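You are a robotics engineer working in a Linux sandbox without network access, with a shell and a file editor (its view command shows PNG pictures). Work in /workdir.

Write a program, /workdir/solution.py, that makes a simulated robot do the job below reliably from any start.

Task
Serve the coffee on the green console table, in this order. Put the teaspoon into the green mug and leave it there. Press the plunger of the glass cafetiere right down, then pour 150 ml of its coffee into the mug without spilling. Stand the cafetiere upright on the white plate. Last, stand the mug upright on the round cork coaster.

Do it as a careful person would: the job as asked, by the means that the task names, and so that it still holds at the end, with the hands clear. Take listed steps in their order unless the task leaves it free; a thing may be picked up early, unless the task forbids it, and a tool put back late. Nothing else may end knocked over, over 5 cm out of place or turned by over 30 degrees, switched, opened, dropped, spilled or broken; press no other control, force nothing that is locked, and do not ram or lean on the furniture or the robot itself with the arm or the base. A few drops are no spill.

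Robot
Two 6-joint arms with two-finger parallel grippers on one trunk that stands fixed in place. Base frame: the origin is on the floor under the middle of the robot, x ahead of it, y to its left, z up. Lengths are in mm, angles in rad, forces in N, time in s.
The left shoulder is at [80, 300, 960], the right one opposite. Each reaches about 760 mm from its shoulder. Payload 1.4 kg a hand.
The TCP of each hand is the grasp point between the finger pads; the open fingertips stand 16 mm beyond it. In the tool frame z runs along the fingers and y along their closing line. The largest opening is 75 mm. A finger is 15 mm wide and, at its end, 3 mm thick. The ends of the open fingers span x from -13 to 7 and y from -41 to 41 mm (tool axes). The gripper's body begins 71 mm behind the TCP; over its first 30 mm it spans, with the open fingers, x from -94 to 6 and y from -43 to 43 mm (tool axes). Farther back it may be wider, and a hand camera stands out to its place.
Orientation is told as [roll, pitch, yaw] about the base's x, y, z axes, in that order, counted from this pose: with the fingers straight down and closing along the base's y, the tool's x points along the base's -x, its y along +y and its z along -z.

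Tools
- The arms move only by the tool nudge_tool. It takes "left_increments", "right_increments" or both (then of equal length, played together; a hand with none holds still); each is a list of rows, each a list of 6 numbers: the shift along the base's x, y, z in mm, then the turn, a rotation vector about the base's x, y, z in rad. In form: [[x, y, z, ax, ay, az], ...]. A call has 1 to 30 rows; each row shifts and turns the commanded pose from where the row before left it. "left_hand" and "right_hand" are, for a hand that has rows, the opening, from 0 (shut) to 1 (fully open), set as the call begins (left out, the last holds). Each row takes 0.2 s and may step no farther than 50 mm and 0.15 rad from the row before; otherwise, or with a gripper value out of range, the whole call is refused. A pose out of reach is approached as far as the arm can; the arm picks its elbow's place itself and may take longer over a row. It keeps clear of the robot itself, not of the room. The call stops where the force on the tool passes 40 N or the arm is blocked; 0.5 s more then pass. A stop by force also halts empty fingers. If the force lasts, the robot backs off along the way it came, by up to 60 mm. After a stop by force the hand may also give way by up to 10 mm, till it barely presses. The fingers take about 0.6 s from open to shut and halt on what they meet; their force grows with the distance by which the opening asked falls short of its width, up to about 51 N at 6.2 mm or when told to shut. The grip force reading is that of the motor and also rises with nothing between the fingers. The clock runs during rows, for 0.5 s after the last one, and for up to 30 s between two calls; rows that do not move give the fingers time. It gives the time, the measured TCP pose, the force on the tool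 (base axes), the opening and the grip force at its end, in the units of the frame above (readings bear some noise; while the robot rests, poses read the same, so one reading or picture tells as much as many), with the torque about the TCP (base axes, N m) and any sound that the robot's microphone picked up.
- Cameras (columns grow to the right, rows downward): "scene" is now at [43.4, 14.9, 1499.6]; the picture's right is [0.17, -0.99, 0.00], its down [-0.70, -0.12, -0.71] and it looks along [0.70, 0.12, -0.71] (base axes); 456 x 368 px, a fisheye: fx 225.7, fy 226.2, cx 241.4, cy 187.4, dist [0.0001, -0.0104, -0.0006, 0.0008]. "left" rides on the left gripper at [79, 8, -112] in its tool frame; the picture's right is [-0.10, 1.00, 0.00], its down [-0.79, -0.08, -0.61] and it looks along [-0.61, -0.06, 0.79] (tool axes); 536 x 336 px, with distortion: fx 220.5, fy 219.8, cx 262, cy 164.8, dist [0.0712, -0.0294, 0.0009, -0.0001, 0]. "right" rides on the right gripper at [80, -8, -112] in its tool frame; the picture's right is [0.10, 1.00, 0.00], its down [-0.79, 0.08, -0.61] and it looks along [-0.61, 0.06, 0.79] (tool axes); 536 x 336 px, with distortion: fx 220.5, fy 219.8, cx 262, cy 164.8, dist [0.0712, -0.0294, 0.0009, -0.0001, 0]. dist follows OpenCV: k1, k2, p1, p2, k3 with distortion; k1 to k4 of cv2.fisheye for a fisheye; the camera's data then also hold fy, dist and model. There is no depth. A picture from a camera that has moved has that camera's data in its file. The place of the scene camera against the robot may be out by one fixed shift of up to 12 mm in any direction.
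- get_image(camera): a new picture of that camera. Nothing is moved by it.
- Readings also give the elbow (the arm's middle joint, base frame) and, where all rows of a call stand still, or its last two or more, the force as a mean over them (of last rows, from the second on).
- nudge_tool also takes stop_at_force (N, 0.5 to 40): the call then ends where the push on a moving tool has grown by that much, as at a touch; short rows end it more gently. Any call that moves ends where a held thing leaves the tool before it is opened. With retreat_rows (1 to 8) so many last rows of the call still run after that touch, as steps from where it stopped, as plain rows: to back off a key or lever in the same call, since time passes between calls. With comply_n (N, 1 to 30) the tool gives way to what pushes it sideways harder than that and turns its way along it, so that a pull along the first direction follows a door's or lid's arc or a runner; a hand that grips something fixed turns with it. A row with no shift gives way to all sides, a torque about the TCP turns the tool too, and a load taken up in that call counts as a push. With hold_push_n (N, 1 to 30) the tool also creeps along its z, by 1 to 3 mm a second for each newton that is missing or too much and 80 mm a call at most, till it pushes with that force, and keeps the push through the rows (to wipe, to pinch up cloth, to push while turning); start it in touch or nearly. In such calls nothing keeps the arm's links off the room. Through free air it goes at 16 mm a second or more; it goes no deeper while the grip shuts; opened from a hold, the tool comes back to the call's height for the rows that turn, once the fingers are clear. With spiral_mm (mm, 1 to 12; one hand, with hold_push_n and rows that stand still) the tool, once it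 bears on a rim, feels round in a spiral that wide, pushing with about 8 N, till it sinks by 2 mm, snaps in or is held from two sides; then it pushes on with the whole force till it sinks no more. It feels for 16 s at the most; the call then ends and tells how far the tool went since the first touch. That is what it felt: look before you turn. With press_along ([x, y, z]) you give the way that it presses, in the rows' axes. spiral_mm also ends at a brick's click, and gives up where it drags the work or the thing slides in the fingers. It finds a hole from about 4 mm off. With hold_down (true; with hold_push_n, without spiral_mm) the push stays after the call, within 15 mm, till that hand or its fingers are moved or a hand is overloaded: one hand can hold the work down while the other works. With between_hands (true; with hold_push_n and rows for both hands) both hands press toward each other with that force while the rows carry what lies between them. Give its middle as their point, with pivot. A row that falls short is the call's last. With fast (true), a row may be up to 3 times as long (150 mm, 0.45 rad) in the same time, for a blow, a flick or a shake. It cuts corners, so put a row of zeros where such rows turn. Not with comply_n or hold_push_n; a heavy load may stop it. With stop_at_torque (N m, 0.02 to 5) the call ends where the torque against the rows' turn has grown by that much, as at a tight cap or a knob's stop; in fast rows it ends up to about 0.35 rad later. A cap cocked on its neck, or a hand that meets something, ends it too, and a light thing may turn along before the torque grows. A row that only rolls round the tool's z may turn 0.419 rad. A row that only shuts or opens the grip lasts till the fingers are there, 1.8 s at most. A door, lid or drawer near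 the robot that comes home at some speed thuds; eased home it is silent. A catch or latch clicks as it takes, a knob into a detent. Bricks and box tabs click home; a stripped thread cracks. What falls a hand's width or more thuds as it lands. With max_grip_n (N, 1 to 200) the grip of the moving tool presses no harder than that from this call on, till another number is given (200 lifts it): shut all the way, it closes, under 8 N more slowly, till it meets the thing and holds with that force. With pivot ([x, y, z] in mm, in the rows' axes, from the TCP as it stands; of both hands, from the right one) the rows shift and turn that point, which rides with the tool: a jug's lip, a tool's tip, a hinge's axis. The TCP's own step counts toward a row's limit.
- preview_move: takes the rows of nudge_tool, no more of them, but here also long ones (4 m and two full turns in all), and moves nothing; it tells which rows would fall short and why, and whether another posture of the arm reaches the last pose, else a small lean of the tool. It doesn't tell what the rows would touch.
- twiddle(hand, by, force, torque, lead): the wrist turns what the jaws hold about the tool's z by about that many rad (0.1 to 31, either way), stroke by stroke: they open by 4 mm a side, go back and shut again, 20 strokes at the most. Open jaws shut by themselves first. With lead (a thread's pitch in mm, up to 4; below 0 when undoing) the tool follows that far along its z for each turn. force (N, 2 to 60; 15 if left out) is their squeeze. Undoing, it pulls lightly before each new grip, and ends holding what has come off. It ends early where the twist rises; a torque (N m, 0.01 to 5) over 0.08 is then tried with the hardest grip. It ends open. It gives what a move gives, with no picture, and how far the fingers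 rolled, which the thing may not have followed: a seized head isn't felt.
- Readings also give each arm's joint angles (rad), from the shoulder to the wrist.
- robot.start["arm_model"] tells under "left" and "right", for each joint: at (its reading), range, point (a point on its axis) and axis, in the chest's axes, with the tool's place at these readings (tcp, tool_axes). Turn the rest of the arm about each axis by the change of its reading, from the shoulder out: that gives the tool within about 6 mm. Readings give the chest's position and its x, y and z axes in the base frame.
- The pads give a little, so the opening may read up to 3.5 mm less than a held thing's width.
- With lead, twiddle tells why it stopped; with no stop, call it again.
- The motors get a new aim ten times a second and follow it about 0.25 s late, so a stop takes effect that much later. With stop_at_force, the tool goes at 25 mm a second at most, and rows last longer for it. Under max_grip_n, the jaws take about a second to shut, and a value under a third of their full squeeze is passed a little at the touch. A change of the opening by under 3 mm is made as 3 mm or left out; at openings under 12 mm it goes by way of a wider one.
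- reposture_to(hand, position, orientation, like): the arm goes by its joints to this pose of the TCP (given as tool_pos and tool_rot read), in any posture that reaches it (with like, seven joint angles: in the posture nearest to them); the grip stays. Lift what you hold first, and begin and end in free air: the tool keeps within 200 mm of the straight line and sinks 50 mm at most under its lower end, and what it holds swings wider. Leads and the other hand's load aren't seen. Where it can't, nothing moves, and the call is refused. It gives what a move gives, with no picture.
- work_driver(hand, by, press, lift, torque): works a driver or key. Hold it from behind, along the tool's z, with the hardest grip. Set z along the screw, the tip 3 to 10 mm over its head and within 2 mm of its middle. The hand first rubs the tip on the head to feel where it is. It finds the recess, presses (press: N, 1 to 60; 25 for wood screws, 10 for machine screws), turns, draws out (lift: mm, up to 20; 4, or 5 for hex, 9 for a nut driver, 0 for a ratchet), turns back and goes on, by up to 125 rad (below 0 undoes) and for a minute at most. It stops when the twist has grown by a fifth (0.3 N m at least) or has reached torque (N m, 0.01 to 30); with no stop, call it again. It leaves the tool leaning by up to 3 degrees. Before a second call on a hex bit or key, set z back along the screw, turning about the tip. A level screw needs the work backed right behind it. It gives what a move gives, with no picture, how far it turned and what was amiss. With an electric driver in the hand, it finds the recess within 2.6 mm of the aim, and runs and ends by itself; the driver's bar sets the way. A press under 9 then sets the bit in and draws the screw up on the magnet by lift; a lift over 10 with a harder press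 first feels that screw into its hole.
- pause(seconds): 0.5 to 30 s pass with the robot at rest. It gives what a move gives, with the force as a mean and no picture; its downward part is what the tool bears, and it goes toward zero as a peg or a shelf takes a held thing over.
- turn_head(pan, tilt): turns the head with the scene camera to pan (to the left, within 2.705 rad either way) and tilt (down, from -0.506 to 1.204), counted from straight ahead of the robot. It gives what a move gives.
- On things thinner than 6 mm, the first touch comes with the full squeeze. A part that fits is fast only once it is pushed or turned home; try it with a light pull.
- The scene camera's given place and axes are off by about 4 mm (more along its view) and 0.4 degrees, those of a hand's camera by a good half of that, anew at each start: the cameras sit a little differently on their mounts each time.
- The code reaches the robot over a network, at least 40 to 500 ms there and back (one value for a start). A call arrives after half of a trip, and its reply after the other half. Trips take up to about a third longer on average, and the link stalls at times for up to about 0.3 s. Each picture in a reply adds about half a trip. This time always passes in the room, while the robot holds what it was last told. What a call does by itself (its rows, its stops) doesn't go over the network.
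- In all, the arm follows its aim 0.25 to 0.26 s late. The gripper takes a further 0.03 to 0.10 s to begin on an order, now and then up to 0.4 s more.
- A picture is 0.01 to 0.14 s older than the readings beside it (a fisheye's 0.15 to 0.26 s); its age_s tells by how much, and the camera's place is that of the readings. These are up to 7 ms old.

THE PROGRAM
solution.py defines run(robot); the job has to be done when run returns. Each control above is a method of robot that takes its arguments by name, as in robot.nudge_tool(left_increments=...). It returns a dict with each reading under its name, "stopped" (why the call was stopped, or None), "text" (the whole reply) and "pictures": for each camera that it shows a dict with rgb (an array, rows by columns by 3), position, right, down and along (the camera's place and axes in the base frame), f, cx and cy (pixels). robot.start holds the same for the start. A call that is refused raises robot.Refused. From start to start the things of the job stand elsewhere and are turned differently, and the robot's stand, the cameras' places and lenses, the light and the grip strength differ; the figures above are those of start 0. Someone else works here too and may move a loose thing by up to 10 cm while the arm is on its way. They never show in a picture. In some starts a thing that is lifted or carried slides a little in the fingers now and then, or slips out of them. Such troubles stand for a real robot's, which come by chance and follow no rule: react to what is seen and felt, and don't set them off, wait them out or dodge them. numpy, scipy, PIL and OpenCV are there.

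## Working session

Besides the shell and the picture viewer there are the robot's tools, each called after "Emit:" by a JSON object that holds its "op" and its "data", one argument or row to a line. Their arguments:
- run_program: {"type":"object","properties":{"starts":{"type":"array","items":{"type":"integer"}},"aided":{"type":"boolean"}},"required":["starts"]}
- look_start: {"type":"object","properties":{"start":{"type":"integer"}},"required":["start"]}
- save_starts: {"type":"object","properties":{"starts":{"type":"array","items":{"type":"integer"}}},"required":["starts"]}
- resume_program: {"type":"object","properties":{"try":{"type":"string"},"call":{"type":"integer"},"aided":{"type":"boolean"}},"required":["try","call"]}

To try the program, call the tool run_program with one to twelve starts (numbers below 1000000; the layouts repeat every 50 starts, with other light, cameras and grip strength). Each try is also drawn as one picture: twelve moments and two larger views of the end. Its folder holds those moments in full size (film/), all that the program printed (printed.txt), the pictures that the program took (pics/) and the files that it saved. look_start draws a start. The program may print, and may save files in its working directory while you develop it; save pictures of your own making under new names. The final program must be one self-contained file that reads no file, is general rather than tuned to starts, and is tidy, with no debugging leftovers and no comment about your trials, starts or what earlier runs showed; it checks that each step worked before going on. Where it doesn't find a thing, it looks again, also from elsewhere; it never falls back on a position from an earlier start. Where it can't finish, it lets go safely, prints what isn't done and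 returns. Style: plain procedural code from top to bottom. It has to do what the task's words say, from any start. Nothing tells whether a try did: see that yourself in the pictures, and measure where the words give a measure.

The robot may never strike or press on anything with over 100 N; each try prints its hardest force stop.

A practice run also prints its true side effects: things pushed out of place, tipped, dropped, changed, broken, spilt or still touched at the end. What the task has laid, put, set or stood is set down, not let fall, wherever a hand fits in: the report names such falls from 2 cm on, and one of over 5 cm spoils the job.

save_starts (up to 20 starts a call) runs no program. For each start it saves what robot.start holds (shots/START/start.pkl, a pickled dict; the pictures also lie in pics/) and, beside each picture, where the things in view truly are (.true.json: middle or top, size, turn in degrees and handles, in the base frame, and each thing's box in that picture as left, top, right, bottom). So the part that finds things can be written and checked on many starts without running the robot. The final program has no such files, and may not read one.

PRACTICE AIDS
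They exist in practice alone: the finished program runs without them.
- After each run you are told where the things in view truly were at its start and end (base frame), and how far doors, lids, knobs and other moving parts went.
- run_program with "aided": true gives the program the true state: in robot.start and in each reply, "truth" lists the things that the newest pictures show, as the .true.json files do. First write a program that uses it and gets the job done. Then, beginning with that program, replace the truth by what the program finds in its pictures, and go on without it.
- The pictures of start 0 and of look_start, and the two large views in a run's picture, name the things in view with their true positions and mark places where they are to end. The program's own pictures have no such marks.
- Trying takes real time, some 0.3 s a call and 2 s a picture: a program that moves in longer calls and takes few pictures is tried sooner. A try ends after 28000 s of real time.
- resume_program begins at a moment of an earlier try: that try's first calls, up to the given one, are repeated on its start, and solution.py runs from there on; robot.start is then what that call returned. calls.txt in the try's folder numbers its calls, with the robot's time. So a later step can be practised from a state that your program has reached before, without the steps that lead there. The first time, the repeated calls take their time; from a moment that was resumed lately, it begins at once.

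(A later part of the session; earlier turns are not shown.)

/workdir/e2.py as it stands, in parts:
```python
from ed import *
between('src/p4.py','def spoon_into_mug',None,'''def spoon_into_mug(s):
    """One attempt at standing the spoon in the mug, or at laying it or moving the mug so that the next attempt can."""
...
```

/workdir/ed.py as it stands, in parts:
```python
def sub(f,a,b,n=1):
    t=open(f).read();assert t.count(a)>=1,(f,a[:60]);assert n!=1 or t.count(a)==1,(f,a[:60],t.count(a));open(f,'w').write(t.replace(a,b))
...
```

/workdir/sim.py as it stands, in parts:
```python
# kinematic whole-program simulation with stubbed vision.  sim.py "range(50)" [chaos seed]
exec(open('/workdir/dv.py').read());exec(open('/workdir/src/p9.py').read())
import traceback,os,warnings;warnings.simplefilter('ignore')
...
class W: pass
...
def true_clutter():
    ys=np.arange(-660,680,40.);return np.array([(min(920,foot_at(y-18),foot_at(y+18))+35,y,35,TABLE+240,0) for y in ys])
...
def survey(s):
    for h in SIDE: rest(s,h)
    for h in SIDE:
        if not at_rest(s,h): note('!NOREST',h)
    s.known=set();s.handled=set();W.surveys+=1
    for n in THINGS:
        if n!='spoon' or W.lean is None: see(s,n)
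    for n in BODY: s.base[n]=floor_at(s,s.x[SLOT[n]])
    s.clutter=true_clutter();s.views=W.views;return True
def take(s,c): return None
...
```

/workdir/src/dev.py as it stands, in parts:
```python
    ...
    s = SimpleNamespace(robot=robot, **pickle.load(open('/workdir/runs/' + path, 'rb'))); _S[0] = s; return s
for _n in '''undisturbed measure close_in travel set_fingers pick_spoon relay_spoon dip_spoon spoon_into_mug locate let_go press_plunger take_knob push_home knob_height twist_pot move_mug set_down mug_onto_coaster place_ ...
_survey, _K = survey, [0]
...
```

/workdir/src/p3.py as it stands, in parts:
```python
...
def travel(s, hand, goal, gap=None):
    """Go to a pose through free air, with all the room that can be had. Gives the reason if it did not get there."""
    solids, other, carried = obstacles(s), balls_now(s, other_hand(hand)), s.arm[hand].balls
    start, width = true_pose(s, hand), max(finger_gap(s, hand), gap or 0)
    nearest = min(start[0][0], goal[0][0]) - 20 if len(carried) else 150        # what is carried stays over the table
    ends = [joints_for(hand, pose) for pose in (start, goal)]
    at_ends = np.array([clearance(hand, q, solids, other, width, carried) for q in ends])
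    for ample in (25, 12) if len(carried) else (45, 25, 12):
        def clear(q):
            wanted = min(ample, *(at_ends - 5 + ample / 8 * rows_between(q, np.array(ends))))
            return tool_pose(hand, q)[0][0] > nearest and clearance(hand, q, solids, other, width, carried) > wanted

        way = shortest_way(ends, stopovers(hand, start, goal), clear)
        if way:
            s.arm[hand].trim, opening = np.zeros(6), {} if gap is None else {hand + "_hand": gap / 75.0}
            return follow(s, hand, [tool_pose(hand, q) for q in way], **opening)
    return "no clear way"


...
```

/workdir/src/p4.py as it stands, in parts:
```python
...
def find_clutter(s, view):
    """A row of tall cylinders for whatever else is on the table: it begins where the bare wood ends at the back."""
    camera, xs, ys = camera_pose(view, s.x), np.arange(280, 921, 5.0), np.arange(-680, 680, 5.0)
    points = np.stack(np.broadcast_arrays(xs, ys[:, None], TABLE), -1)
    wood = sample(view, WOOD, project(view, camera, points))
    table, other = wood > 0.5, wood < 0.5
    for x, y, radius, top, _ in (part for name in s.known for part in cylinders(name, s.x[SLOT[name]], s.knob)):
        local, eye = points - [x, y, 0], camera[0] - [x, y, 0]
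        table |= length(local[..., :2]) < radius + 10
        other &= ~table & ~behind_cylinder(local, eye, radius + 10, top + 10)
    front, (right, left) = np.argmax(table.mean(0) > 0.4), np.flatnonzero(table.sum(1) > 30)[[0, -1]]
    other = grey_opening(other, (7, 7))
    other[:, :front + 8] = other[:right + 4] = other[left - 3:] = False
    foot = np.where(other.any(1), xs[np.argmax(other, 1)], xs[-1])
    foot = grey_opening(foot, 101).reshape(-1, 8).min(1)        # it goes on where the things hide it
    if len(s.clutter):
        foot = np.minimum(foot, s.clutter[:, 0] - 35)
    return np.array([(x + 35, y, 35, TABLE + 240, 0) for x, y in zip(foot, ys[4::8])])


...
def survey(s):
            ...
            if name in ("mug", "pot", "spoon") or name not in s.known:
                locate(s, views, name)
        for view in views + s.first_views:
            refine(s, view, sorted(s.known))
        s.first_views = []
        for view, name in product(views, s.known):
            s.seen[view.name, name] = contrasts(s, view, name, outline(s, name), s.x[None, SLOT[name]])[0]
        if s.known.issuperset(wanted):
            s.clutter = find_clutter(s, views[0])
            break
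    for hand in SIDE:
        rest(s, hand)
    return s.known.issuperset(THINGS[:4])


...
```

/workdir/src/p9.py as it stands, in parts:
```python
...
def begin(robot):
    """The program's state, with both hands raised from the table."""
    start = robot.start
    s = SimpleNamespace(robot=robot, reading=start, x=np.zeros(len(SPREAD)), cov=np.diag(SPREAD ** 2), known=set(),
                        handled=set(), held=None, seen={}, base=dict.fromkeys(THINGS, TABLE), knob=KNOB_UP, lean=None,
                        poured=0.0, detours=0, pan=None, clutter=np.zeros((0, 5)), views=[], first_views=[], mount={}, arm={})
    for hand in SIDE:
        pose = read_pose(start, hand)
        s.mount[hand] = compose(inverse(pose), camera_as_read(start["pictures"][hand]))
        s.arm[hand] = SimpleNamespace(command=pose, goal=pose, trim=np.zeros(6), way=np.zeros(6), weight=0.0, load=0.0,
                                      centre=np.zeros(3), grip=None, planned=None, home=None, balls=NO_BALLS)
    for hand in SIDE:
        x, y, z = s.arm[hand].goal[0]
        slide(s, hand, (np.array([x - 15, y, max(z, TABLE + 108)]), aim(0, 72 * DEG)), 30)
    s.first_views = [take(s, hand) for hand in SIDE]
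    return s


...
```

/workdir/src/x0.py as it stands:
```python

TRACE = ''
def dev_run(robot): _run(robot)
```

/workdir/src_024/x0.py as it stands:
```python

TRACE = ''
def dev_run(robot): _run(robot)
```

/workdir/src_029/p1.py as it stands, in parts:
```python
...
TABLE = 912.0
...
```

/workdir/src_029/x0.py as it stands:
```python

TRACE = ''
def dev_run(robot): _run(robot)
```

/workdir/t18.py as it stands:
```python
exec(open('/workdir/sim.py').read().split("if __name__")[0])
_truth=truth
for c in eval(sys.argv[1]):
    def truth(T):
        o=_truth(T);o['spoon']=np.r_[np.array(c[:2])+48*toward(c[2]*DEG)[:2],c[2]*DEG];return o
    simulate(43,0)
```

```bash
cd /workdir; cat > /tmp/e.py <<'EOF'
from ed import *
f='src/p3.py'
sub(f,"nearest = min(start[0][0], goal[0][0]) - 20 if len(carried) else 150 ","nearest = min(start[0][0], goal[0][0], s.front + 30) - 20 if len(carried) else 150")
f='src/p4.py'
sub(f,'''    """A row of tall cylinders for whatever else is on the table: it begins where the bare wood ends at the back."""''',
'''    """The x of the table's front edge, and tall cylinders for whatever else stands where its bare wood ends at the back."""''')
sub(f,"    return np.array([(x + 35, y, 35, TABLE + 240, 0)","    return xs[front], np.array([(x + 35, y, 35, TABLE + 240, 0)")
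sub(f,"s.clutter = find_clutter(s, views[0])","s.front, s.clutter = find_clutter(s, views[0])")
sub('src/p9.py',"pan=None, clutter","pan=None, front=np.inf, clutter")
sub('sim.py',"s.clutter=true_clutter();s.views","s.front=380+W.sh[0];s.clutter=true_clutter();s.views")
EOF
PYTHONPATH=/workdir python /tmp/e.py
export OMP_NUM_THREADS=1 OPENBLAS_NUM_THREADS=1; (python t18.py "[(599,56,13),(656,46,12),(646,32,13)]" > /tmp/a.txt &  python t18.py "[(571,94,13),(653,133,13),(667,101,13)]" > /tmp/b.txt; wait); cat /tmp/a.txt /tmp/b.txt | cut -c1-300
```

```text
43 ok r1002 s10 20s draw1|P5.8|R3.6|relay|P1.0|move1.1|tw34|pl-50
43 ok r1020 s10 23s draw1|draw0|P7.1|R4.4|relay|P1.0|move1.1|tw34|pl-50
43 ok r1010 s10 18s draw1|draw0|P7.2|R4.5|relay|P1.0|move1.1|tw34|pl-50
Not done: the teaspoon is not in the mug; the plunger is not pressed down; the 150 ml are not poured; the cafetiere is not on the plate; the mug is not on the coaster.
43 FAIL r670 s8 62s draw1|draw0|Pinf|R6.9|!travel no clear way|relay|Pinf|R6.9|!travel no clear way|relay|Pinf|R6.9|!travel no clear way|relay|Pinf|R6.9|!nolow|move5.3|Pinf|R6.9|!nolow|move5.3|Pinf|R6.9|!nolow|move5.3|Pinf|R6.9|!nolow|move5.3
43 ok r1039 s10 29s draw0|Pinf|Rinf|move2.4|draw0|Pinf|Rinf|!carry<move_mug l c6 j-0.09|!set_down<move_mug l c55 j-0.05|move7.7|Pinf|R4.2|relay|P1.0|tw34|pl-50
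43 ok r921 s9 12s draw1|P4.2|R3.9|move1.1|tw34|pl-50
```

```bash
cd /workdir; sed -i "s/pick_spoon relay_spoon/pinch_spoon draw_spoon lay_spoon/" src/dev.py; ./build.sh src/x0.py
```

```text
1890 solution.py
```

Emit:
{"op": "run_program", "data": {
  "starts": [143,105,111,113,124,126,133,141,110,125,140,138]
}}

```text
start 143: the program ran to its end; ended at 327 s after 141 calls; force stops 0; side effects: none; picture: runs/031_start143/film.png
truly, at the start (base frame, mm): teaspoon middle [599.0, 56.0, 919.0], turned 13.0 degrees; green mug middle [539.0, 183.0, 962.0], turned 81.0 degrees; cafetiere plunger middle [531.0, -96.0, 1115.0], slid to 0.2 (shut 0.0, open 118.0); cafetiere middle [512.0, -116.0, 996.0], turned -134.0 degrees; side plate middle [528.0, -365.0, 922.0], turned -92.0 degrees; coaster middle [706.0, 266.0, 915.0], turned 167.0 degrees; middle console drawer middle [597.0, -190.0, 808.0], slid to 0.0 (shut 0.0, open 270.0); left console drawer middle [597.0, 126.0, 808.0], slid to 0.0 (shut 0.0, open 270.0); right console drawer middle [597.0, -507.0, 808.0], slid to 0.0 (shut 0.0, open 270.0); cafetiere lid middle [531.0, -96.0, 1094.0], turned -134.0 degrees
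truly, at the end (base frame, mm): teaspoon middle [651.0, 24.0, 919.0], turned 17.0 degrees; green mug middle [502.0, 153.0, 962.0], turned 94.0 degrees; cafetiere plunger middle [531.0, -96.0, 1115.0], slid to 0.2 (shut 0.0, open 118.0); cafetiere middle [512.0, -116.0, 996.0], turned -134.0 degrees; side plate middle [528.0, -365.0, 922.0], turned -92.0 degrees; coaster middle [706.0, 266.0, 915.0], turned 167.0 degrees; cafetiere lid middle [531.0, -96.0, 1094.0], turned -134.0 degrees; right console drawer middle [597.0, -507.0, 808.0], slid to 0.0 (shut 0.0, open 270.0); blender dial middle [691.0, -618.0, 986.0], turned to 0.0 degrees (shut 0.0, open 90.0)
truly, parts that move: cafetiere plunger slides from 0 (shut) to 118 (open) mm: 0.2 at the start, 0.2 to 0.2 on the way, 0.2 at the end; middle console drawer slides from 0 (shut) to 270 (open) mm: 0 at the start, 0 to 0 on the way, 0 at the end; left console drawer slides from 0 (shut) to 270 (open) mm: 0 at the start, 0 to 0 on the way, 0 at the end; right console drawer slides from 0 (shut) to 270 (open) mm: 0 at the start, 0 to 0 on the way, 0 at the end; blender dial turns from 0 (shut) to 90 (open) degrees: 0 at the start, 0 to 0 on the way, 0 at the end
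Not done: the teaspoon is not in the mug; the plunger is not pressed down; the 150 ml are not poured; the cafetiere is not on the plate; the mug is not on the coaster.

start 105: the program ran to its end; ended at 387 s after 203 calls; force stops 0; side effects: none; picture: runs/031_start105/film.png
truly, at the start (base frame, mm): teaspoon middle [468.0, 55.0, 919.0], turned 102.0 degrees; green mug middle [652.0, 164.0, 962.0], turned 11.0 degrees; cafetiere plunger middle [565.0, -40.0, 1115.0], slid to 0.2 (shut 0.0, open 118.0); cafetiere middle [592.0, -34.0, 996.0], turned 12.0 degrees; side plate middle [533.0, -320.0, 922.0], turned 110.0 degrees; coaster middle [594.0, 305.0, 915.0], turned -52.0 degrees; left console drawer middle [597.0, 176.0, 808.0], slid to 0.0 (shut 0.0, open 270.0); middle console drawer middle [597.0, -140.0, 808.0], slid to 0.0 (shut 0.0, open 270.0); right console drawer middle [597.0, -457.0, 808.0], slid to 0.0 (shut 0.0, open 270.0); cafetiere lid middle [565.0, -40.0, 1094.0], turned 12.0 degrees
truly, at the end (base frame, mm): teaspoon middle [600.0, 306.0, 981.0], turned -162.0 degrees; green mug middle [612.0, 309.0, 968.0], turned 15.0 degrees; cafetiere plunger middle [538.0, -313.0, 1004.0], slid to 118.0 (shut 0.0, open 118.0); cafetiere middle [559.0, -330.0, 1002.0], turned -40.0 degrees; side plate middle [533.0, -320.0, 922.0], turned 110.0 degrees; coaster middle [594.0, 305.0, 915.0], turned -52.0 degrees; cafetiere lid middle [538.0, -313.0, 1100.0], turned -40.0 degrees; right console drawer middle [597.0, -457.0, 808.0], slid to 0.0 (shut 0.0, open 270.0); blender dial middle [691.0, -568.0, 986.0], turned to 0.0 degrees (shut 0.0, open 90.0)
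truly, parts that move: cafetiere plunger slides from 0 (shut) to 118 (open) mm: 0.2 at the start, 0.2 to 118 on the way, 118 at the end; left console drawer slides from 0 (shut) to 270 (open) mm: 0 at the start, 0 to 0 on the way, 0 at the end; middle console drawer slides from 0 (shut) to 270 (open) mm: 0 at the start, 0 to 0 on the way, 0 at the end; right console drawer slides from 0 (shut) to 270 (open) mm: 0 at the start, 0 to 0 on the way, 0 at the end; blender dial turns from 0 (shut) to 90 (open) degrees: 0 at the start, 0 to 0 on the way, 0 at the end; blender rotor turns from 0 (shut) to 360 (open) degrees: -0 at the start, -0 to -0 on the way, -0 at the end

start 111: the program ran to its end; ended at 886 s after 334 calls; force stops 0; side effects: cafetiere tipped; spilled 394 ml or g; cafetiere was not pressed home; something was spilt; picture: runs/031_start111/film.png
truly, at the start (base frame, mm): teaspoon middle [434.0, 69.0, 919.0], turned -62.0 degrees; green mug middle [609.0, 84.0, 962.0], turned -16.0 degrees; cafetiere plunger middle [601.0, -83.0, 1115.0], slid to 0.2 (shut 0.0, open 118.0); cafetiere middle [583.0, -104.0, 996.0], turned -131.0 degrees; side plate middle [492.0, -344.0, 922.0], turned 12.0 degrees; coaster middle [450.0, 291.0, 915.0], turned -9.0 degrees; middle console drawer middle [547.0, -190.0, 808.0], slid to 0.0 (shut 0.0, open 270.0); left console drawer middle [547.0, 126.0, 808.0], slid to 0.0 (shut 0.0, open 270.0); right console drawer middle [547.0, -507.0, 808.0], slid to 0.0 (shut 0.0, open 270.0); cafetiere lid middle [601.0, -83.0, 1094.0], turned -131.0 degrees; colander middle [590.0, 145.0, 604.0], turned -145.0 degrees; mixing bowl middle [590.0, 145.0, 578.0], turned -180.0 degrees
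truly, at the end (base frame, mm): teaspoon middle [577.0, 158.0, 976.0], turned -112.0 degrees; green mug middle [594.0, 147.0, 962.0], turned -11.0 degrees; cafetiere plunger middle [491.0, -122.0, 959.0], slid to 116.7 (shut 0.0, open 118.0); cafetiere middle [493.0, -125.0, 987.0], turned -113.0 degrees; side plate middle [492.0, -344.0, 922.0], turned 12.0 degrees; coaster middle [450.0, 291.0, 915.0], turned -9.0 degrees; right console drawer middle [547.0, -507.0, 808.0], slid to 0.0 (shut 0.0, open 270.0); cafetiere lid middle [424.0, -54.0, 961.0], turned -114.0 degrees; blender dial middle [641.0, -618.0, 986.0], turned to 0.0 degrees (shut 0.0, open 90.0); black cookbook middle [732.0, -450.0, 1058.0], turned -180.0 degrees; red cookbook middle [734.0, -410.0, 1051.0], turned -180.0 degrees; grey cookbook middle [730.0, -490.0, 1054.0], turned -180.0 degrees; white cookbook middle [737.0, -376.0, 1041.0], turned -180.0 degrees; middle console drawer middle [547.0, -190.0, 808.0], slid to 0.0 (shut 0.0, open 270.0); cream cookbook middle [738.0, -349.0, 1039.0], turned -180.0 degrees
truly, parts that move: cafetiere plunger slides from 0 (shut) to 118 (open) mm: 0.2 at the start, 0.2 to 118 on the way, 116.7 at the end; middle console drawer slides from 0 (shut) to 270 (open) mm: 0 at the start, 0 to 0 on the way, 0 at the end; left console drawer slides from 0 (shut) to 270 (open) mm: 0 at the start, 0 to 0 on the way, 0 at the end; right console drawer slides from 0 (shut) to 270 (open) mm: 0 at the start, 0 to 0 on the way, 0 at the end; blender dial turns from 0 (shut) to 90 (open) degrees: 0 at the start, 0 to 0 on the way, 0 at the end
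Not done: the 150 ml are not poured; the cafetiere is not on the plate; the mug is not on the coaster.

start 113: the program ran to its end; ended at 318 s after 192 calls; force stops 0; side effects: none; picture: runs/031_start113/film.png
truly, at the start (base frame, mm): teaspoon middle [438.0, 13.0, 919.0], turned -57.0 degrees; green mug middle [618.0, 124.0, 962.0], turned -175.0 degrees; cafetiere plunger middle [605.0, -137.0, 1115.0], slid to 0.2 (shut 0.0, open 118.0); cafetiere middle [588.0, -159.0, 996.0], turned -127.0 degrees; side plate middle [481.0, -380.0, 922.0], turned -170.0 degrees; coaster middle [507.0, 291.0, 915.0], turned -60.0 degrees; middle console drawer middle [547.0, -240.0, 808.0], slid to 0.0 (shut 0.0, open 270.0); tongs middle [592.0, -195.0, 802.0], turned -180.0 degrees; left console drawer middle [547.0, 76.0, 808.0], slid to 0.0 (shut 0.0, open 270.0); cafetiere lid middle [605.0, -137.0, 1094.0], turned -127.0 degrees; right console drawer middle [547.0, -557.0, 808.0], slid to 0.0 (shut 0.0, open 270.0)
truly, at the end (base frame, mm): teaspoon middle [527.0, 288.0, 987.0], turned -176.0 degrees; green mug middle [488.0, 301.0, 968.0], turned 153.0 degrees; cafetiere plunger middle [478.0, -386.0, 1004.0], slid to 118.0 (shut 0.0, open 118.0); cafetiere middle [496.0, -407.0, 1002.0], turned -49.0 degrees; side plate middle [481.0, -380.0, 922.0], turned -170.0 degrees; coaster middle [507.0, 291.0, 915.0], turned -60.0 degrees; cafetiere lid middle [478.0, -386.0, 1100.0], turned -49.0 degrees; right console drawer middle [547.0, -557.0, 808.0], slid to 0.0 (shut 0.0, open 270.0); middle console drawer middle [547.0, -240.0, 808.0], slid to 0.0 (shut 0.0, open 270.0); red cookbook middle [734.0, -460.0, 1051.0], turned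 -180.0 degrees; white cookbook middle [737.0, -426.0, 1041.0], turned -180.0 degrees; cream cookbook middle [738.0, -399.0, 1039.0], turned -180.0 degrees; blender dial middle [641.0, -668.0, 986.0], turned to 0.0 degrees (shut 0.0, open 90.0); black cookbook middle [732.0, -500.0, 1058.0], turned -180.0 degrees; grey cookbook middle [730.0, -540.0, 1054.0], turned -180.0 degrees
truly, parts that move: cafetiere plunger slides from 0 (shut) to 118 (open) mm: 0.2 at the start, 0.2 to 118 on the way, 118 at the end; middle console drawer slides from 0 (shut) to 270 (open) mm: 0 at the start, 0 to 0 on the way, 0 at the end; left console drawer slides from 0 (shut) to 270 (open) mm: 0 at the start, 0 to 0 on the way, 0 at the end; right console drawer slides from 0 (shut) to 270 (open) mm: 0 at the start, 0 to 0 on the way, 0 at the end; blender dial turns from 0 (shut) to 90 (open) degrees: 0 at the start, 0 to 0 on the way, 0 at the end

start 124: the program ran to its end; ended at 471 s after 239 calls; force stops 0; side effects: none; picture: runs/031_start124/film.png
truly, at the start (base frame, mm): teaspoon middle [494.0, 4.0, 919.0], turned 79.0 degrees; green mug middle [640.0, 75.0, 962.0], turned -99.0 degrees; cafetiere plunger middle [610.0, -71.0, 1115.0], slid to 0.2 (shut 0.0, open 118.0); cafetiere middle [638.0, -71.0, 996.0], turned 0.0 degrees; side plate middle [531.0, -318.0, 922.0], turned -77.0 degrees; coaster middle [636.0, 333.0, 915.0], turned 18.0 degrees; middle console drawer middle [597.0, -190.0, 808.0], slid to 0.0 (shut 0.0, open 270.0); left console drawer middle [597.0, 126.0, 808.0], slid to 0.0 (shut 0.0, open 270.0); right console drawer middle [597.0, -507.0, 808.0], slid to 0.0 (shut 0.0, open 270.0); cafetiere lid middle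 [610.0, -71.0, 1094.0], turned 0.0 degrees
truly, at the end (base frame, mm): teaspoon middle [634.0, 338.0, 982.0], turned -102.0 degrees; green mug middle [652.0, 316.0, 968.0], turned -43.0 degrees; cafetiere plunger middle [532.0, -317.0, 1004.0], slid to 118.0 (shut 0.0, open 118.0); cafetiere middle [555.0, -332.0, 1002.0], turned -34.0 degrees; side plate middle [531.0, -318.0, 922.0], turned -77.0 degrees; coaster middle [636.0, 333.0, 915.0], turned 18.0 degrees; cafetiere lid middle [532.0, -317.0, 1100.0], turned -35.0 degrees; right console drawer middle [597.0, -507.0, 808.0], slid to 0.0 (shut 0.0, open 270.0)
truly, parts that move: cafetiere plunger slides from 0 (shut) to 118 (open) mm: 0.2 at the start, 0.2 to 118 on the way, 118 at the end; middle console drawer slides from 0 (shut) to 270 (open) mm: 0 at the start, 0 to 0 on the way, 0 at the end; left console drawer slides from 0 (shut) to 270 (open) mm: 0 at the start, 0 to 0 on the way, 0 at the end; right console drawer slides from 0 (shut) to 270 (open) mm: 0 at the start, 0 to 0 on the way, 0 at the end; blender dial turns from 0 (shut) to 90 (open) degrees: 0 at the start, 0 to 0 on the way, 0 at the end; blender rotor turns from 0 (shut) to 360 (open) degrees: -0 at the start, -0 to -0 on the way, -0 at the end

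start 126: the program ran to its end; ended at 201 s after 63 calls; force stops 0; side effects: none; picture: runs/031_start126/film.png
truly, at the start (base frame, mm): teaspoon middle [431.0, 72.0, 919.0], turned -77.0 degrees; green mug middle [568.0, 173.0, 962.0], turned 50.0 degrees; cafetiere plunger middle [546.0, -4.0, 1115.0], slid to 0.2 (shut 0.0, open 118.0); cafetiere middle [570.0, -18.0, 996.0], turned -30.0 degrees; side plate middle [501.0, -345.0, 922.0], turned 94.0 degrees; coaster middle [547.0, 360.0, 915.0], turned -22.0 degrees; left console drawer middle [547.0, 176.0, 808.0], slid to 0.0 (shut 0.0, open 270.0); right console drawer middle [547.0, -457.0, 808.0], slid to 0.0 (shut 0.0, open 270.0); middle console drawer middle [547.0, -140.0, 808.0], slid to 0.0 (shut 0.0, open 270.0); colander middle [590.0, 195.0, 604.0], turned -145.0 degrees; mixing bowl middle [590.0, 195.0, 578.0], turned -180.0 degrees; cafetiere lid middle [546.0, -4.0, 1094.0], turned -30.0 degrees; blender dial middle [641.0, -568.0, 986.0], turned to 0.0 degrees (shut 0.0, open 90.0)
truly, at the end (base frame, mm): teaspoon middle [431.0, 72.0, 919.0], turned -77.0 degrees; green mug middle [568.0, 173.0, 962.0], turned 50.0 degrees; cafetiere plunger middle [546.0, -4.0, 1115.0], slid to 0.2 (shut 0.0, open 118.0); cafetiere middle [570.0, -18.0, 996.0], turned -30.0 degrees; side plate middle [501.0, -345.0, 922.0], turned 94.0 degrees; coaster middle [547.0, 360.0, 915.0], turned -22.0 degrees; right console drawer middle [547.0, -457.0, 808.0], slid to 0.0 (shut 0.0, open 270.0); blender dial middle [641.0, -568.0, 986.0], turned to 0.0 degrees (shut 0.0, open 90.0); grey cookbook middle [730.0, -440.0, 1054.0], turned -180.0 degrees; black cookbook middle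 [732.0, -400.0, 1058.0], turned -180.0 degrees; red cookbook middle [734.0, -360.0, 1051.0], turned -180.0 degrees; white cookbook middle [737.0, -326.0, 1041.0], turned -180.0 degrees; left console drawer middle [547.0, 176.0, 808.0], slid to 0.0 (shut 0.0, open 270.0); cream cookbook middle [738.0, -299.0, 1039.0], turned -180.0 degrees
truly, parts that move: cafetiere plunger slides from 0 (shut) to 118 (open) mm: 0.2 at the start, 0.2 to 0.2 on the way, 0.2 at the end; left console drawer slides from 0 (shut) to 270 (open) mm: 0 at the start, 0 to 0 on the way, 0 at the end; right console drawer slides from 0 (shut) to 270 (open) mm: 0 at the start, 0 to 0 on the way, 0 at the end; middle console drawer slides from 0 (shut) to 270 (open) mm: 0 at the start, 0 to 0 on the way, 0 at the end; blender dial turns from 0 (shut) to 90 (open) degrees: 0 at the start, 0 to 0 on the way, 0 at the end
Not done: the teaspoon is not in the mug; the plunger is not pressed down; the 150 ml are not poured; the cafetiere is not on the plate; the mug is not on the coaster.

start 133: the program ran to its end; ended at 381 s after 193 calls; force stops 0; side effects: none; picture: runs/031_start133/film.png
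truly, at the start (base frame, mm): teaspoon middle [422.0, 90.0, 919.0], turned -79.0 degrees; green mug middle [549.0, 45.0, 962.0], turned -143.0 degrees; cafetiere plunger middle [565.0, -134.0, 1115.0], slid to 0.2 (shut 0.0, open 118.0); cafetiere middle [548.0, -156.0, 996.0], turned -127.0 degrees; side plate middle [501.0, -371.0, 922.0], turned -169.0 degrees; coaster middle [490.0, 329.0, 915.0], turned -120.0 degrees; middle console drawer middle [547.0, -190.0, 808.0], slid to 0.0 (shut 0.0, open 270.0); left console drawer middle [547.0, 126.0, 808.0], slid to 0.0 (shut 0.0, open 270.0); right console drawer middle [547.0, -507.0, 808.0], slid to 0.0 (shut 0.0, open 270.0); cafetiere lid middle [565.0, -134.0, 1094.0], turned -127.0 degrees; colander middle [590.0, 145.0, 604.0], turned -145.0 degrees; mixing bowl middle [590.0, 145.0, 578.0], turned -180.0 degrees
truly, at the end (base frame, mm): teaspoon middle [496.0, 324.0, 982.0], turned 174.0 degrees; green mug middle [469.0, 326.0, 968.0], turned -170.0 degrees; cafetiere plunger middle [506.0, -374.0, 1004.0], slid to 118.0 (shut 0.0, open 118.0); cafetiere middle [524.0, -395.0, 1002.0], turned -47.0 degrees; side plate middle [501.0, -371.0, 922.0], turned -169.0 degrees; coaster middle [490.0, 329.0, 915.0], turned -120.0 degrees; cafetiere lid middle [506.0, -374.0, 1100.0], turned -47.0 degrees; right console drawer middle [547.0, -507.0, 808.0], slid to 0.0 (shut 0.0, open 270.0); blender dial middle [641.0, -618.0, 986.0], turned to 0.0 degrees (shut 0.0, open 90.0); black cookbook middle [732.0, -450.0, 1058.0], turned -180.0 degrees; red cookbook middle [734.0, -410.0, 1051.0], turned -180.0 degrees; middle console drawer middle [547.0, -190.0, 808.0], slid to 0.0 (shut 0.0, open 270.0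); grey cookbook middle [730.0, -490.0, 1054.0], turned -180.0 degrees; white cookbook middle [737.0, -376.0, 1041.0], turned -180.0 degrees; cream cookbook middle [738.0, -349.0, 1039.0], turned -180.0 degrees
truly, parts that move: cafetiere plunger slides from 0 (shut) to 118 (open) mm: 0.2 at the start, 0.2 to 118 on the way, 118 at the end; middle console drawer slides from 0 (shut) to 270 (open) mm: 0 at the start, 0 to 0 on the way, 0 at the end; left console drawer slides from 0 (shut) to 270 (open) mm: 0 at the start, 0 to 0 on the way, 0 at the end; right console drawer slides from 0 (shut) to 270 (open) mm: 0 at the start, 0 to 0 on the way, 0 at the end; blender dial turns from 0 (shut) to 90 (open) degrees: 0 at the start, 0 to 0 on the way, 0 at the end; blender rotor turns from 0 (shut) to 360 (open) degrees: -0 at the start, -0 to -0 on the way, -0 at the end

start 141: the program ran to its end; ended at 470 s after 237 calls; force stops 0; side effects: none; picture: runs/031_start141/film.png
truly, at the start (base frame, mm): teaspoon middle [460.0, 43.0, 919.0], turned -10.0 degrees; green mug middle [633.0, 134.0, 962.0], turned 83.0 degrees; cafetiere plunger middle [612.0, -86.0, 1115.0], slid to 0.2 (shut 0.0, open 118.0); cafetiere middle [609.0, -58.0, 996.0], turned 97.0 degrees; side plate middle [490.0, -283.0, 922.0], turned 6.0 degrees; coaster middle [494.0, 322.0, 915.0], turned 145.0 degrees; left console drawer middle [547.0, 176.0, 808.0], slid to 0.0 (shut 0.0, open 270.0); right console drawer middle [547.0, -457.0, 808.0], slid to 0.0 (shut 0.0, open 270.0); middle console drawer middle [547.0, -140.0, 808.0], slid to 0.0 (shut 0.0, open 270.0); colander middle [590.0, 195.0, 604.0], turned -145.0 degrees; cafetiere lid middle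 [612.0, -86.0, 1094.0], turned 97.0 degrees; mixing bowl middle [590.0, 195.0, 578.0], turned -180.0 degrees; blender dial middle [641.0, -568.0, 986.0], turned to 0.0 degrees (shut 0.0, open 90.0)
truly, at the end (base frame, mm): teaspoon middle [501.0, 327.0, 982.0], turned -133.0 degrees; green mug middle [497.0, 342.0, 968.0], turned 79.0 degrees; cafetiere plunger middle [496.0, -286.0, 1004.0], slid to 118.0 (shut 0.0, open 118.0); cafetiere middle [521.0, -298.0, 1002.0], turned -27.0 degrees; side plate middle [490.0, -283.0, 922.0], turned 6.0 degrees; coaster middle [494.0, 322.0, 915.0], turned 145.0 degrees; cafetiere lid middle [496.0, -286.0, 1100.0], turned -25.0 degrees; right console drawer middle [547.0, -457.0, 808.0], slid to 0.0 (shut 0.0, open 270.0); blender dial middle [641.0, -568.0, 986.0], turned to 0.0 degrees (shut 0.0, open 90.0); grey cookbook middle [730.0, -440.0, 1054.0], turned -180.0 degrees; black cookbook middle [732.0, -400.0, 1058.0], turned -180.0 degrees; red cookbook middle [734.0, -360.0, 1051.0], turned -180.0 degrees; left console drawer middle [547.0, 176.0, 808.0], slid to 0.0 (shut 0.0, open 270.0); white cookbook middle [737.0, -326.0, 1041.0], turned -180.0 degrees; cream cookbook middle [738.0, -299.0, 1039.0], turned -180.0 degrees
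truly, parts that move: cafetiere plunger slides from 0 (shut) to 118 (open) mm: 0.2 at the start, 0.2 to 118 on the way, 118 at the end; left console drawer slides from 0 (shut) to 270 (open) mm: 0 at the start, 0 to 0 on the way, 0 at the end; right console drawer slides from 0 (shut) to 270 (open) mm: 0 at the start, 0 to 0 on the way, 0 at the end; middle console drawer slides from 0 (shut) to 270 (open) mm: 0 at the start, 0 to 0 on the way, 0 at the end; blender dial turns from 0 (shut) to 90 (open) degrees: 0 at the start, 0 to 0 on the way, 0 at the end; blender rotor turns from 0 (shut) to 360 (open) degrees: -0 at the start, -0 to -0 on the way, -0 at the end

start 110: the program ran to its end; ended at 1117 s after 606 calls; force stops 0; side effects: cafetiere tipped; spilled 399 ml or g; cafetiere was not pressed home; something was spilt; picture: runs/031_start110/film.png
truly, at the start (base frame, mm): teaspoon middle [395.0, 107.0, 919.0], turned -180.0 degrees; green mug middle [545.0, 106.0, 962.0], turned 63.0 degrees; cafetiere plunger middle [434.0, -54.0, 1115.0], slid to 0.2 (shut 0.0, open 118.0); cafetiere middle [406.0, -57.0, 996.0], turned -173.0 degrees; side plate middle [415.0, -339.0, 922.0], turned -90.0 degrees; coaster middle [426.0, 343.0, 915.0], turned -6.0 degrees; left console drawer middle [497.0, 176.0, 808.0], slid to 0.0 (shut 0.0, open 270.0); right console drawer middle [497.0, -457.0, 808.0], slid to 0.0 (shut 0.0, open 270.0); blender dial middle [591.0, -568.0, 986.0], turned to 0.0 degrees (shut 0.0, open 90.0); cafetiere lid middle [434.0, -54.0, 1094.0], turned -173.0 degrees; grey cookbook middle [680.0, -440.0, 1054.0], turned -180.0 degrees; black cookbook middle [682.0, -400.0, 1058.0], turned -180.0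 degrees
truly, at the end (base frame, mm): teaspoon middle [443.0, 108.0, 976.0], turned -169.0 degrees; green mug middle [444.0, 125.0, 962.0], turned 60.0 degrees; cafetiere plunger middle [567.0, -96.0, 959.0], slid to 117.3 (shut 0.0, open 118.0); cafetiere middle [571.0, -95.0, 987.0], turned 74.0 degrees; side plate middle [415.0, -339.0, 922.0], turned -90.0 degrees; coaster middle [426.0, 343.0, 915.0], turned -6.0 degrees; blender dial middle [591.0, -568.0, 986.0], turned to 0.0 degrees (shut 0.0, open 90.0); right console drawer middle [497.0, -457.0, 808.0], slid to 0.0 (shut 0.0, open 270.0); cafetiere lid middle [472.0, -106.0, 961.0], turned 77.0 degrees; grey cookbook middle [680.0, -440.0, 1054.0], turned -180.0 degrees; black cookbook middle [682.0, -400.0, 1058.0], turned -180.0 degrees; red cookbook middle [684.0, -360.0, 1051.0], turned -180.0 degrees; white cookbook middle [687.0, -326.0, 1041.0], turned -180.0 degrees; cream cookbook middle [688.0, -299.0, 1039.0], turned -180.0 degrees; blender jug middle [660.0, -574.0, 1195.0], turned -168.0 degrees; blender rotor middle [688.0, -568.0, 1099.0], turned to -0.0 degrees (shut 0.0, open 360.0)
truly, parts that move: cafetiere plunger slides from 0 (shut) to 118 (open) mm: 0.2 at the start, 0.2 to 118 on the way, 117.3 at the end; left console drawer slides from 0 (shut) to 270 (open) mm: 0 at the start, 0 to 0 on the way, 0 at the end; right console drawer slides from 0 (shut) to 270 (open) mm: 0 at the start, 0 to 0 on the way, 0 at the end; blender dial turns from 0 (shut) to 90 (open) degrees: 0 at the start, 0 to 0 on the way, 0 at the end; middle console drawer slides from 0 (shut) to 270 (open) mm: 0 at the start, 0 to 0 on the way, 0 at the end; blender rotor turns from 0 (shut) to 360 (open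) degrees: -0 at the start, -0 to -0 on the way, -0 at the end
Not done: the 150 ml are not poured; the cafetiere is not on the plate; the mug is not on the coaster.

start 125: the program ran to its end; ended at 291 s after 177 calls; force stops 0; side effects: none; picture: runs/031_start125/film.png
truly, at the start (base frame, mm): teaspoon middle [485.0, -8.0, 919.0], turned 61.0 degrees; green mug middle [662.0, 74.0, 962.0], turned 3.0 degrees; cafetiere plunger middle [633.0, -43.0, 1115.0], slid to 0.2 (shut 0.0, open 118.0); cafetiere middle [640.0, -70.0, 996.0], turned -76.0 degrees; side plate middle [565.0, -312.0, 922.0], turned 1.0 degrees; coaster middle [602.0, 264.0, 915.0], turned -161.0 degrees; middle console drawer middle [597.0, -190.0, 808.0], slid to 0.0 (shut 0.0, open 270.0); left console drawer middle [597.0, 126.0, 808.0], slid to 0.0 (shut 0.0, open 270.0); right console drawer middle [597.0, -507.0, 808.0], slid to 0.0 (shut 0.0, open 270.0)
truly, at the end (base frame, mm): teaspoon middle [609.0, 255.0, 982.0], turned -176.0 degrees; green mug middle [621.0, 259.0, 968.0], turned -4.0 degrees; cafetiere plunger middle [562.0, -310.0, 1004.0], slid to 118.0 (shut 0.0, open 118.0); cafetiere middle [580.0, -331.0, 1002.0], turned -50.0 degrees; side plate middle [565.0, -312.0, 922.0], turned 1.0 degrees; coaster middle [602.0, 264.0, 915.0], turned -161.0 degrees; cafetiere lid middle [562.0, -310.0, 1100.0], turned -50.0 degrees; right console drawer middle [597.0, -507.0, 808.0], slid to 0.0 (shut 0.0, open 270.0)
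truly, parts that move: cafetiere plunger slides from 0 (shut) to 118 (open) mm: 0.2 at the start, 0.2 to 118 on the way, 118 at the end; middle console drawer slides from 0 (shut) to 270 (open) mm: 0 at the start, 0 to 0 on the way, 0 at the end; left console drawer slides from 0 (shut) to 270 (open) mm: 0 at the start, 0 to 0 on the way, 0 at the end; right console drawer slides from 0 (shut) to 270 (open) mm: 0 at the start, 0 to 0 on the way, 0 at the end; blender dial turns from 0 (shut) to 90 (open) degrees: 0 at the start, 0 to 0 on the way, 0 at the end; blender rotor turns from 0 (shut) to 360 (open) degrees: -0 at the start, -0 to -0 on the way, -0 at the end

start 140: the program ran to its end; ended at 358 s after 214 calls; force stops 0; side effects: none; picture: runs/031_start140/film.png
truly, at the start (base frame, mm): teaspoon middle [456.0, 200.0, 919.0], turned -96.0 degrees; green mug middle [570.0, 220.0, 962.0], turned 0.0 degrees; cafetiere plunger middle [620.0, 98.0, 1115.0], slid to 0.2 (shut 0.0, open 118.0); cafetiere middle [598.0, 81.0, 996.0], turned -141.0 degrees; side plate middle [510.0, -150.0, 922.0], turned -180.0 degrees; coaster middle [627.0, 350.0, 915.0], turned -16.0 degrees; coaster middle [528.0, -357.0, 790.0], turned -180.0 degrees; left console drawer middle [547.0, 276.0, 808.0], slid to 0.0 (shut 0.0, open 270.0); right console drawer middle [547.0, -357.0, 808.0], slid to 0.0 (shut 0.0, open 270.0); fork middle [598.0, 277.0, 798.0], turned -180.0 degrees; middle console drawer middle [547.0, -40.0, 808.0], slid to 0.0 (shut 0.0, open 270.0); blender dial middle [641.0, -468.0, 986.0], turned to 0.0 degrees (shut 0.0, open 90.0); colander middle [590.0, 295.0, 604.0], turned -145.0 degrees; mixing bowl middle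 [590.0, 295.0, 578.0], turned -180.0 degrees; cafetiere lid middle [620.0, 98.0, 1094.0], turned -141.0 degrees; black saucepan middle [632.0, -327.0, 564.0], turned -20.0 degrees
truly, at the end (base frame, mm): teaspoon middle [645.0, 358.0, 987.0], turned -145.0 degrees; green mug middle [646.0, 352.0, 968.0], turned 16.0 degrees; cafetiere plunger middle [510.0, -163.0, 1006.0], slid to 118.0 (shut 0.0, open 118.0); cafetiere middle [534.0, -177.0, 1003.0], turned -32.0 degrees; side plate middle [510.0, -150.0, 922.0], turned -180.0 degrees; coaster middle [627.0, 350.0, 915.0], turned -16.0 degrees; cafetiere lid middle [512.0, -159.0, 1102.0], turned -31.0 degrees; blender dial middle [641.0, -468.0, 986.0], turned to 0.0 degrees (shut 0.0, open 90.0); right console drawer middle [547.0, -357.0, 808.0], slid to 0.0 (shut 0.0, open 270.0); left console drawer middle [547.0, 276.0, 808.0], slid to 0.0 (shut 0.0, open 270.0); grey cookbook middle [730.0, -340.0, 1054.0], turned -180.0 degrees; blender jug middle [710.0, -474.0, 1195.0], turned -168.0 degrees; blender rotor middle [738.0, -468.0, 1099.0], turned to -0.0 degrees (shut 0.0, open 360.0); black cookbook middle [732.0, -300.0, 1058.0], turned -180.0 degrees; blender middle [738.0, -468.0, 1000.0], turned -90.0 degrees; red cookbook middle [734.0, -260.0, 1051.0], turned -180.0 degrees
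truly, parts that move: cafetiere plunger slides from 0 (shut) to 118 (open) mm: 0.2 at the start, 0.2 to 118 on the way, 118 at the end; left console drawer slides from 0 (shut) to 270 (open) mm: 0 at the start, 0 to 0 on the way, 0 at the end; right console drawer slides from 0 (shut) to 270 (open) mm: 0 at the start, 0 to 0 on the way, 0 at the end; middle console drawer slides from 0 (shut) to 270 (open) mm: 0 at the start, 0 to 0 on the way, 0 at the end; blender dial turns from 0 (shut) to 90 (open) degrees: 0 at the start, 0 to 0 on the way, 0 at the end; blender rotor turns from 0 (shut) to 360 (open) degrees: -0 at the start, -0 to -0 on the way, -0 at the end

start 138: the program ran to its end; ended at 438 s after 239 calls; force stops 0; side effects: none; picture: runs/031_start138/film.png
truly, at the start (base frame, mm): teaspoon middle [465.0, 92.0, 919.0], turned -85.0 degrees; green mug middle [580.0, 110.0, 962.0], turned -74.0 degrees; cafetiere plunger middle [605.0, -30.0, 1115.0], slid to 0.2 (shut 0.0, open 118.0); cafetiere middle [633.0, -32.0, 996.0], turned -4.0 degrees; side plate middle [534.0, -335.0, 922.0], turned -108.0 degrees; coaster middle [631.0, 319.0, 915.0], turned -171.0 degrees; left console drawer middle [597.0, 176.0, 808.0], slid to 0.0 (shut 0.0, open 270.0); middle console drawer middle [597.0, -140.0, 808.0], slid to 0.0 (shut 0.0, open 270.0); right console drawer middle [597.0, -457.0, 808.0], slid to 0.0 (shut 0.0, open 270.0)
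truly, at the end (base frame, mm): teaspoon middle [627.0, 327.0, 983.0], turned -88.0 degrees; green mug middle [647.0, 316.0, 968.0], turned -2.0 degrees; cafetiere plunger middle [547.0, -328.0, 1004.0], slid to 118.0 (shut 0.0, open 118.0); cafetiere middle [569.0, -346.0, 1002.0], turned -39.0 degrees; side plate middle [536.0, -336.0, 922.0], turned -105.0 degrees; coaster middle [631.0, 319.0, 915.0], turned -171.0 degrees; cafetiere lid middle [547.0, -328.0, 1100.0], turned -39.0 degrees; right console drawer middle [597.0, -457.0, 808.0], slid to 0.0 (shut 0.0, open 270.0); blender dial middle [691.0, -568.0, 986.0], turned to 0.0 degrees (shut 0.0, open 90.0)
truly, parts that move: cafetiere plunger slides from 0 (shut) to 118 (open) mm: 0.2 at the start, 0.2 to 118 on the way, 118 at the end; left console drawer slides from 0 (shut) to 270 (open) mm: 0 at the start, 0 to 0 on the way, 0 at the end; middle console drawer slides from 0 (shut) to 270 (open) mm: 0 at the start, 0 to 0 on the way, 0 at the end; right console drawer slides from 0 (shut) to 270 (open) mm: 0 at the start, 0 to 0 on the way, 0 at the end; blender dial turns from 0 (shut) to 90 (open) degrees: 0 at the start, 0 to 0 on the way, 0 at the end; blender rotor turns from 0 (shut) to 360 (open) degrees: -0 at the start, -0 to -0 on the way, -0 at the end
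```

```bash
cd /workdir; grep -n -E "AT |pour_coffee|take_pot|twist|move_mug|stopped|release" runs/031_start111/log.txt | sed -E 's/ +/ /g' | cut -c1-200 | head -40
```

```text
26: 13.2 AT coaster [456.2 293.7 -4. ] mug [600.2 92.8 -14.8] plate [ 504. -340.4 1.9] pot [ 611.3 -77.4 -129.4] spoon [466.1 28.7 -60. ] knob 327.0 lean None ml 0
72: 72.0 AT coaster [454.7 295.8 -4.1] mug [598.5 94.7 -14.6] plate [ 503.5 -339.2 1.8] pot [ 610.3 -77. -130.2] spoon [518.2 87.5 -76.8] knob 327.0 lean None ml 0
132: 124.5 AT coaster [454. 296.4 -4.1] mug [597. 96.5 -15. ] plate [ 502.6 -338.6 1.7] pot [ 608.9 -75.4 -129.6] knob 327.0 lean 63 ml 0
180: 160.2 AT coaster [453.5 297.3 -4.1] mug [597.1 97.3 -15. ] plate [ 502.4 -338.4 1.6] pot [ 609.9 -75.2 -130.6] knob 209.0 lean 63 ml 0
182: 160.2 pour_coffee
184: 160.2 move_mug (0.82,<[ -4. -40. 92.] h-6 p35 r0>,[500. 80. 0.3])
208: 192.4 release left
215: 196.6 -> pour_coffee False
229: 204.7 AT coaster [453.3 297.8 -4.1] mug [498.3 80.8 12.5] plate [ 502.3 -338.2 1.5] pot [ 608.9 -74.7 -130.3] knob 209.0 lean 63 ml 0
231: 204.7 pour_coffee
234: 204.7 take_pot
261: 233.1 -> take_pot True
273: 247.2 . r 29 <[ 494. -104. 1089.] h-18 p13 r-44> err [ 6.7 -11. 51.6] [ 20.7 -12.5 -0.5] lag 0 F [0.1, -0.1, 0.0] gap 0.0 42.0 w8.7 stopped in row 27 (right hand): the held thing left the tool; t
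274: 247.2 release right
280: 251.8 -> pour_coffee False
295: 265.8 AT coaster [453.2 299.5 -4.1] mug [498.7 82.7 12.8] plate [ 503. -336.6 1.4] pot [ 322.5 -541.2 55. ] knob 209.0 lean 63 ml 0
297: 265.8 pour_coffee
299: 265.8 move_mug (10.47,<[-40. -4. 92.] h-84 p48 r-0>,[475. 108. 0.2])
325: 309.2 release left
332: 313.4 -> pour_coffee False
347: 318.6 AT coaster [452.5 301.2 -2. ] mug [469. 110. 11.4] plate [ 502.4 -335.8 1.4] pot [ 323.4 -541.4 55.3] knob 209.0 lean 63 ml 0
349: 318.6 pour_coffee
351: 318.6 move_mug (10.43,<[-32. -25. 92.] h-51 p48 r0>,[475. 164. 0.2])
376: 360.5 release left
383: 364.7 -> pour_coffee False
397: 368.8 AT coaster [452.2 301.3 -2. ] mug [471. 164.5 15.4] plate [ 501.8 -335.6 1.4] pot [ 323.9 -541.9 56. ] knob 209.0 lean 63 ml 0
399: 368.8 pour_coffee
401: 368.8 move_mug (10.44,<[-30. -27. 92.] h-49 p48 r0>,[475. 108. 0.3])
420: 402.4 . l 5 <[ 448. 130. 1024.] h-29 p48 r6> err [ 8.6 -2.8 18.1] [-0.4 -3.5 -0.3] lag 0 F [1.4, 1.3, -1.4] gap 0.0 44.7 w3.4 stopped in row 5 (left hand): the held thing left the tool; the comma
421: 402.4 release left
429: 406.6 -> pour_coffee False
443: 411.4 AT coaster [450.1 301. -2. ] mug [461.7 152.3 12.2] plate [ 500.3 -335. 1.4] pot [ 323.7 -542.1 56.7] knob 209.0 lean 63 ml 0
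445: 411.4 pour_coffee
447: 411.4 move_mug (10.35,<[-22. -34. 92.] h-32 p48 r-0>,[500. 164. 0.2])
471: 447.2 release left
478: 451.4 -> pour_coffee False
492: 456.5 AT coaster [450.3 300.8 -1.9] mug [501.7 162.7 9.5] plate [ 500.1 -334.8 1.3] pot [ 324.3 -542.3 57. ] knob 209.0 lean 63 ml 0
494: 456.5 pour_coffee
496: 456.5 move_mug (10.27,<[-18. -36. 92.] h-27 p48 r0>,[525. 164. 0.2])
520: 496.9 release left
```

```bash
cd /workdir; grep -n -E "AT |pour_coffee|take_pot|twist|move_mug|stopped|release" runs/031_start110/log.txt | sed -E 's/ +/ /g' | cut -c1-200 | head -40
```

```text
26: 10.9 AT coaster [416.2 343.6 -2. ] mug [530. 89.9 62.3] plate [ 411.2 -342. -0.2] pot [ 429.8 -57.2 -173.1] spoon [ 343.3 106.7 -179.2] knob 327.0 lean None ml 0
86: 79.4 AT coaster [415. 345.3 -2. ] mug [530.4 90.6 62.9] plate [ 409.4 -340.5 -0.3] pot [ 427.3 -56.4 -173.1] knob 327.0 lean -51 ml 0
132: 110.4 AT coaster [415.2 345.3 -2. ] mug [530.8 90.2 62.8] plate [ 409.1 -340.3 -0.4] pot [ 427. -55.9 -173. ] knob 209.0 lean -51 ml 0
134: 110.4 pour_coffee
137: 110.4 twist_pot 1.27
161: 135.2 -> twist_pot True
162: 135.2 -> pour_coffee False
175: 143.7 AT coaster [415.3 345.8 -2. ] mug [530.9 90.5 62.6] plate [ 408.9 -339.8 -0.5] pot [ 416.2 -65.3 -107. ] knob 209.0 lean -51 ml 0
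177: 143.7 pour_coffee
180: 143.7 take_pot
206: 166.9 -> take_pot True
416: 264.4 release right
425: 274.7 -> pour_coffee False
440: 289.4 AT coaster [415.2 346.2 -2.1] mug [531.8 91.7 62.8] plate [ 408.9 -339.6 -0.6] pot [540. -19.6 -70.1] knob 209.0 lean -50 ml 0
442: 289.4 pour_coffee
445: 289.4 take_pot
473: 312.3 -> take_pot True
689: 416.5 release right
695: 421.0 -> pour_coffee False
711: 436.0 AT coaster [414.4 346.9 -4. ] mug [531.7 92.4 63.8] plate [ 409.2 -339.3 -0.8] pot [518.7 -33.2 -91. ] knob 209.0 lean -51 ml 0
713: 436.0 pour_coffee
716: 436.0 take_pot
745: 462.4 -> take_pot True
962: 567.6 release right
968: 572.7 -> pour_coffee False
983: 587.1 AT coaster [414.6 346.7 -4. ] mug [531.5 92.2 64. ] plate [ 410.1 -339.2 -0.9] pot [526.5 -27.4 -86.4] knob 209.0 lean -49 ml 0
985: 587.1 pour_coffee
988: 587.1 take_pot
1017: 611.9 -> take_pot True
1030: 625.6 release right
1039: 637.5 -> pour_coffee False
1054: 652.9 AT coaster [414.7 346.2 -4. ] mug [530.7 91. 63.8] plate [ 410.8 -339.6 -1. ] pot [540.9 -54.3 -73.8] knob 209.0 lean -49 ml 0
1056: 652.9 pour_coffee
1059: 652.9 take_pot
1088: 676.6 -> take_pot True
1100: 686.4 . r 29 <[ 525. -96. 1089.] h-18 p13 r-44> err [ 66.6 -26.3 48. ] [ 55.2 -18.4 27.9] lag 0 F [-0.8, -0.4, -0.1] gap 0.0 33.0 w8.7 stopped in row 7 (right hand): the held thing left the tool
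1101: 686.4 release right
1107: 691.0 -> pour_coffee False
1140: 730.6 AT coaster [414.2 346.5 -4. ] mug [531.3 92.3 64.5] plate [ 409.7 -339. -1.2] pot [ 340.2 -334. 24.9] knob 209.0 lean -52 ml 0
1142: 730.6 pour_coffee
```

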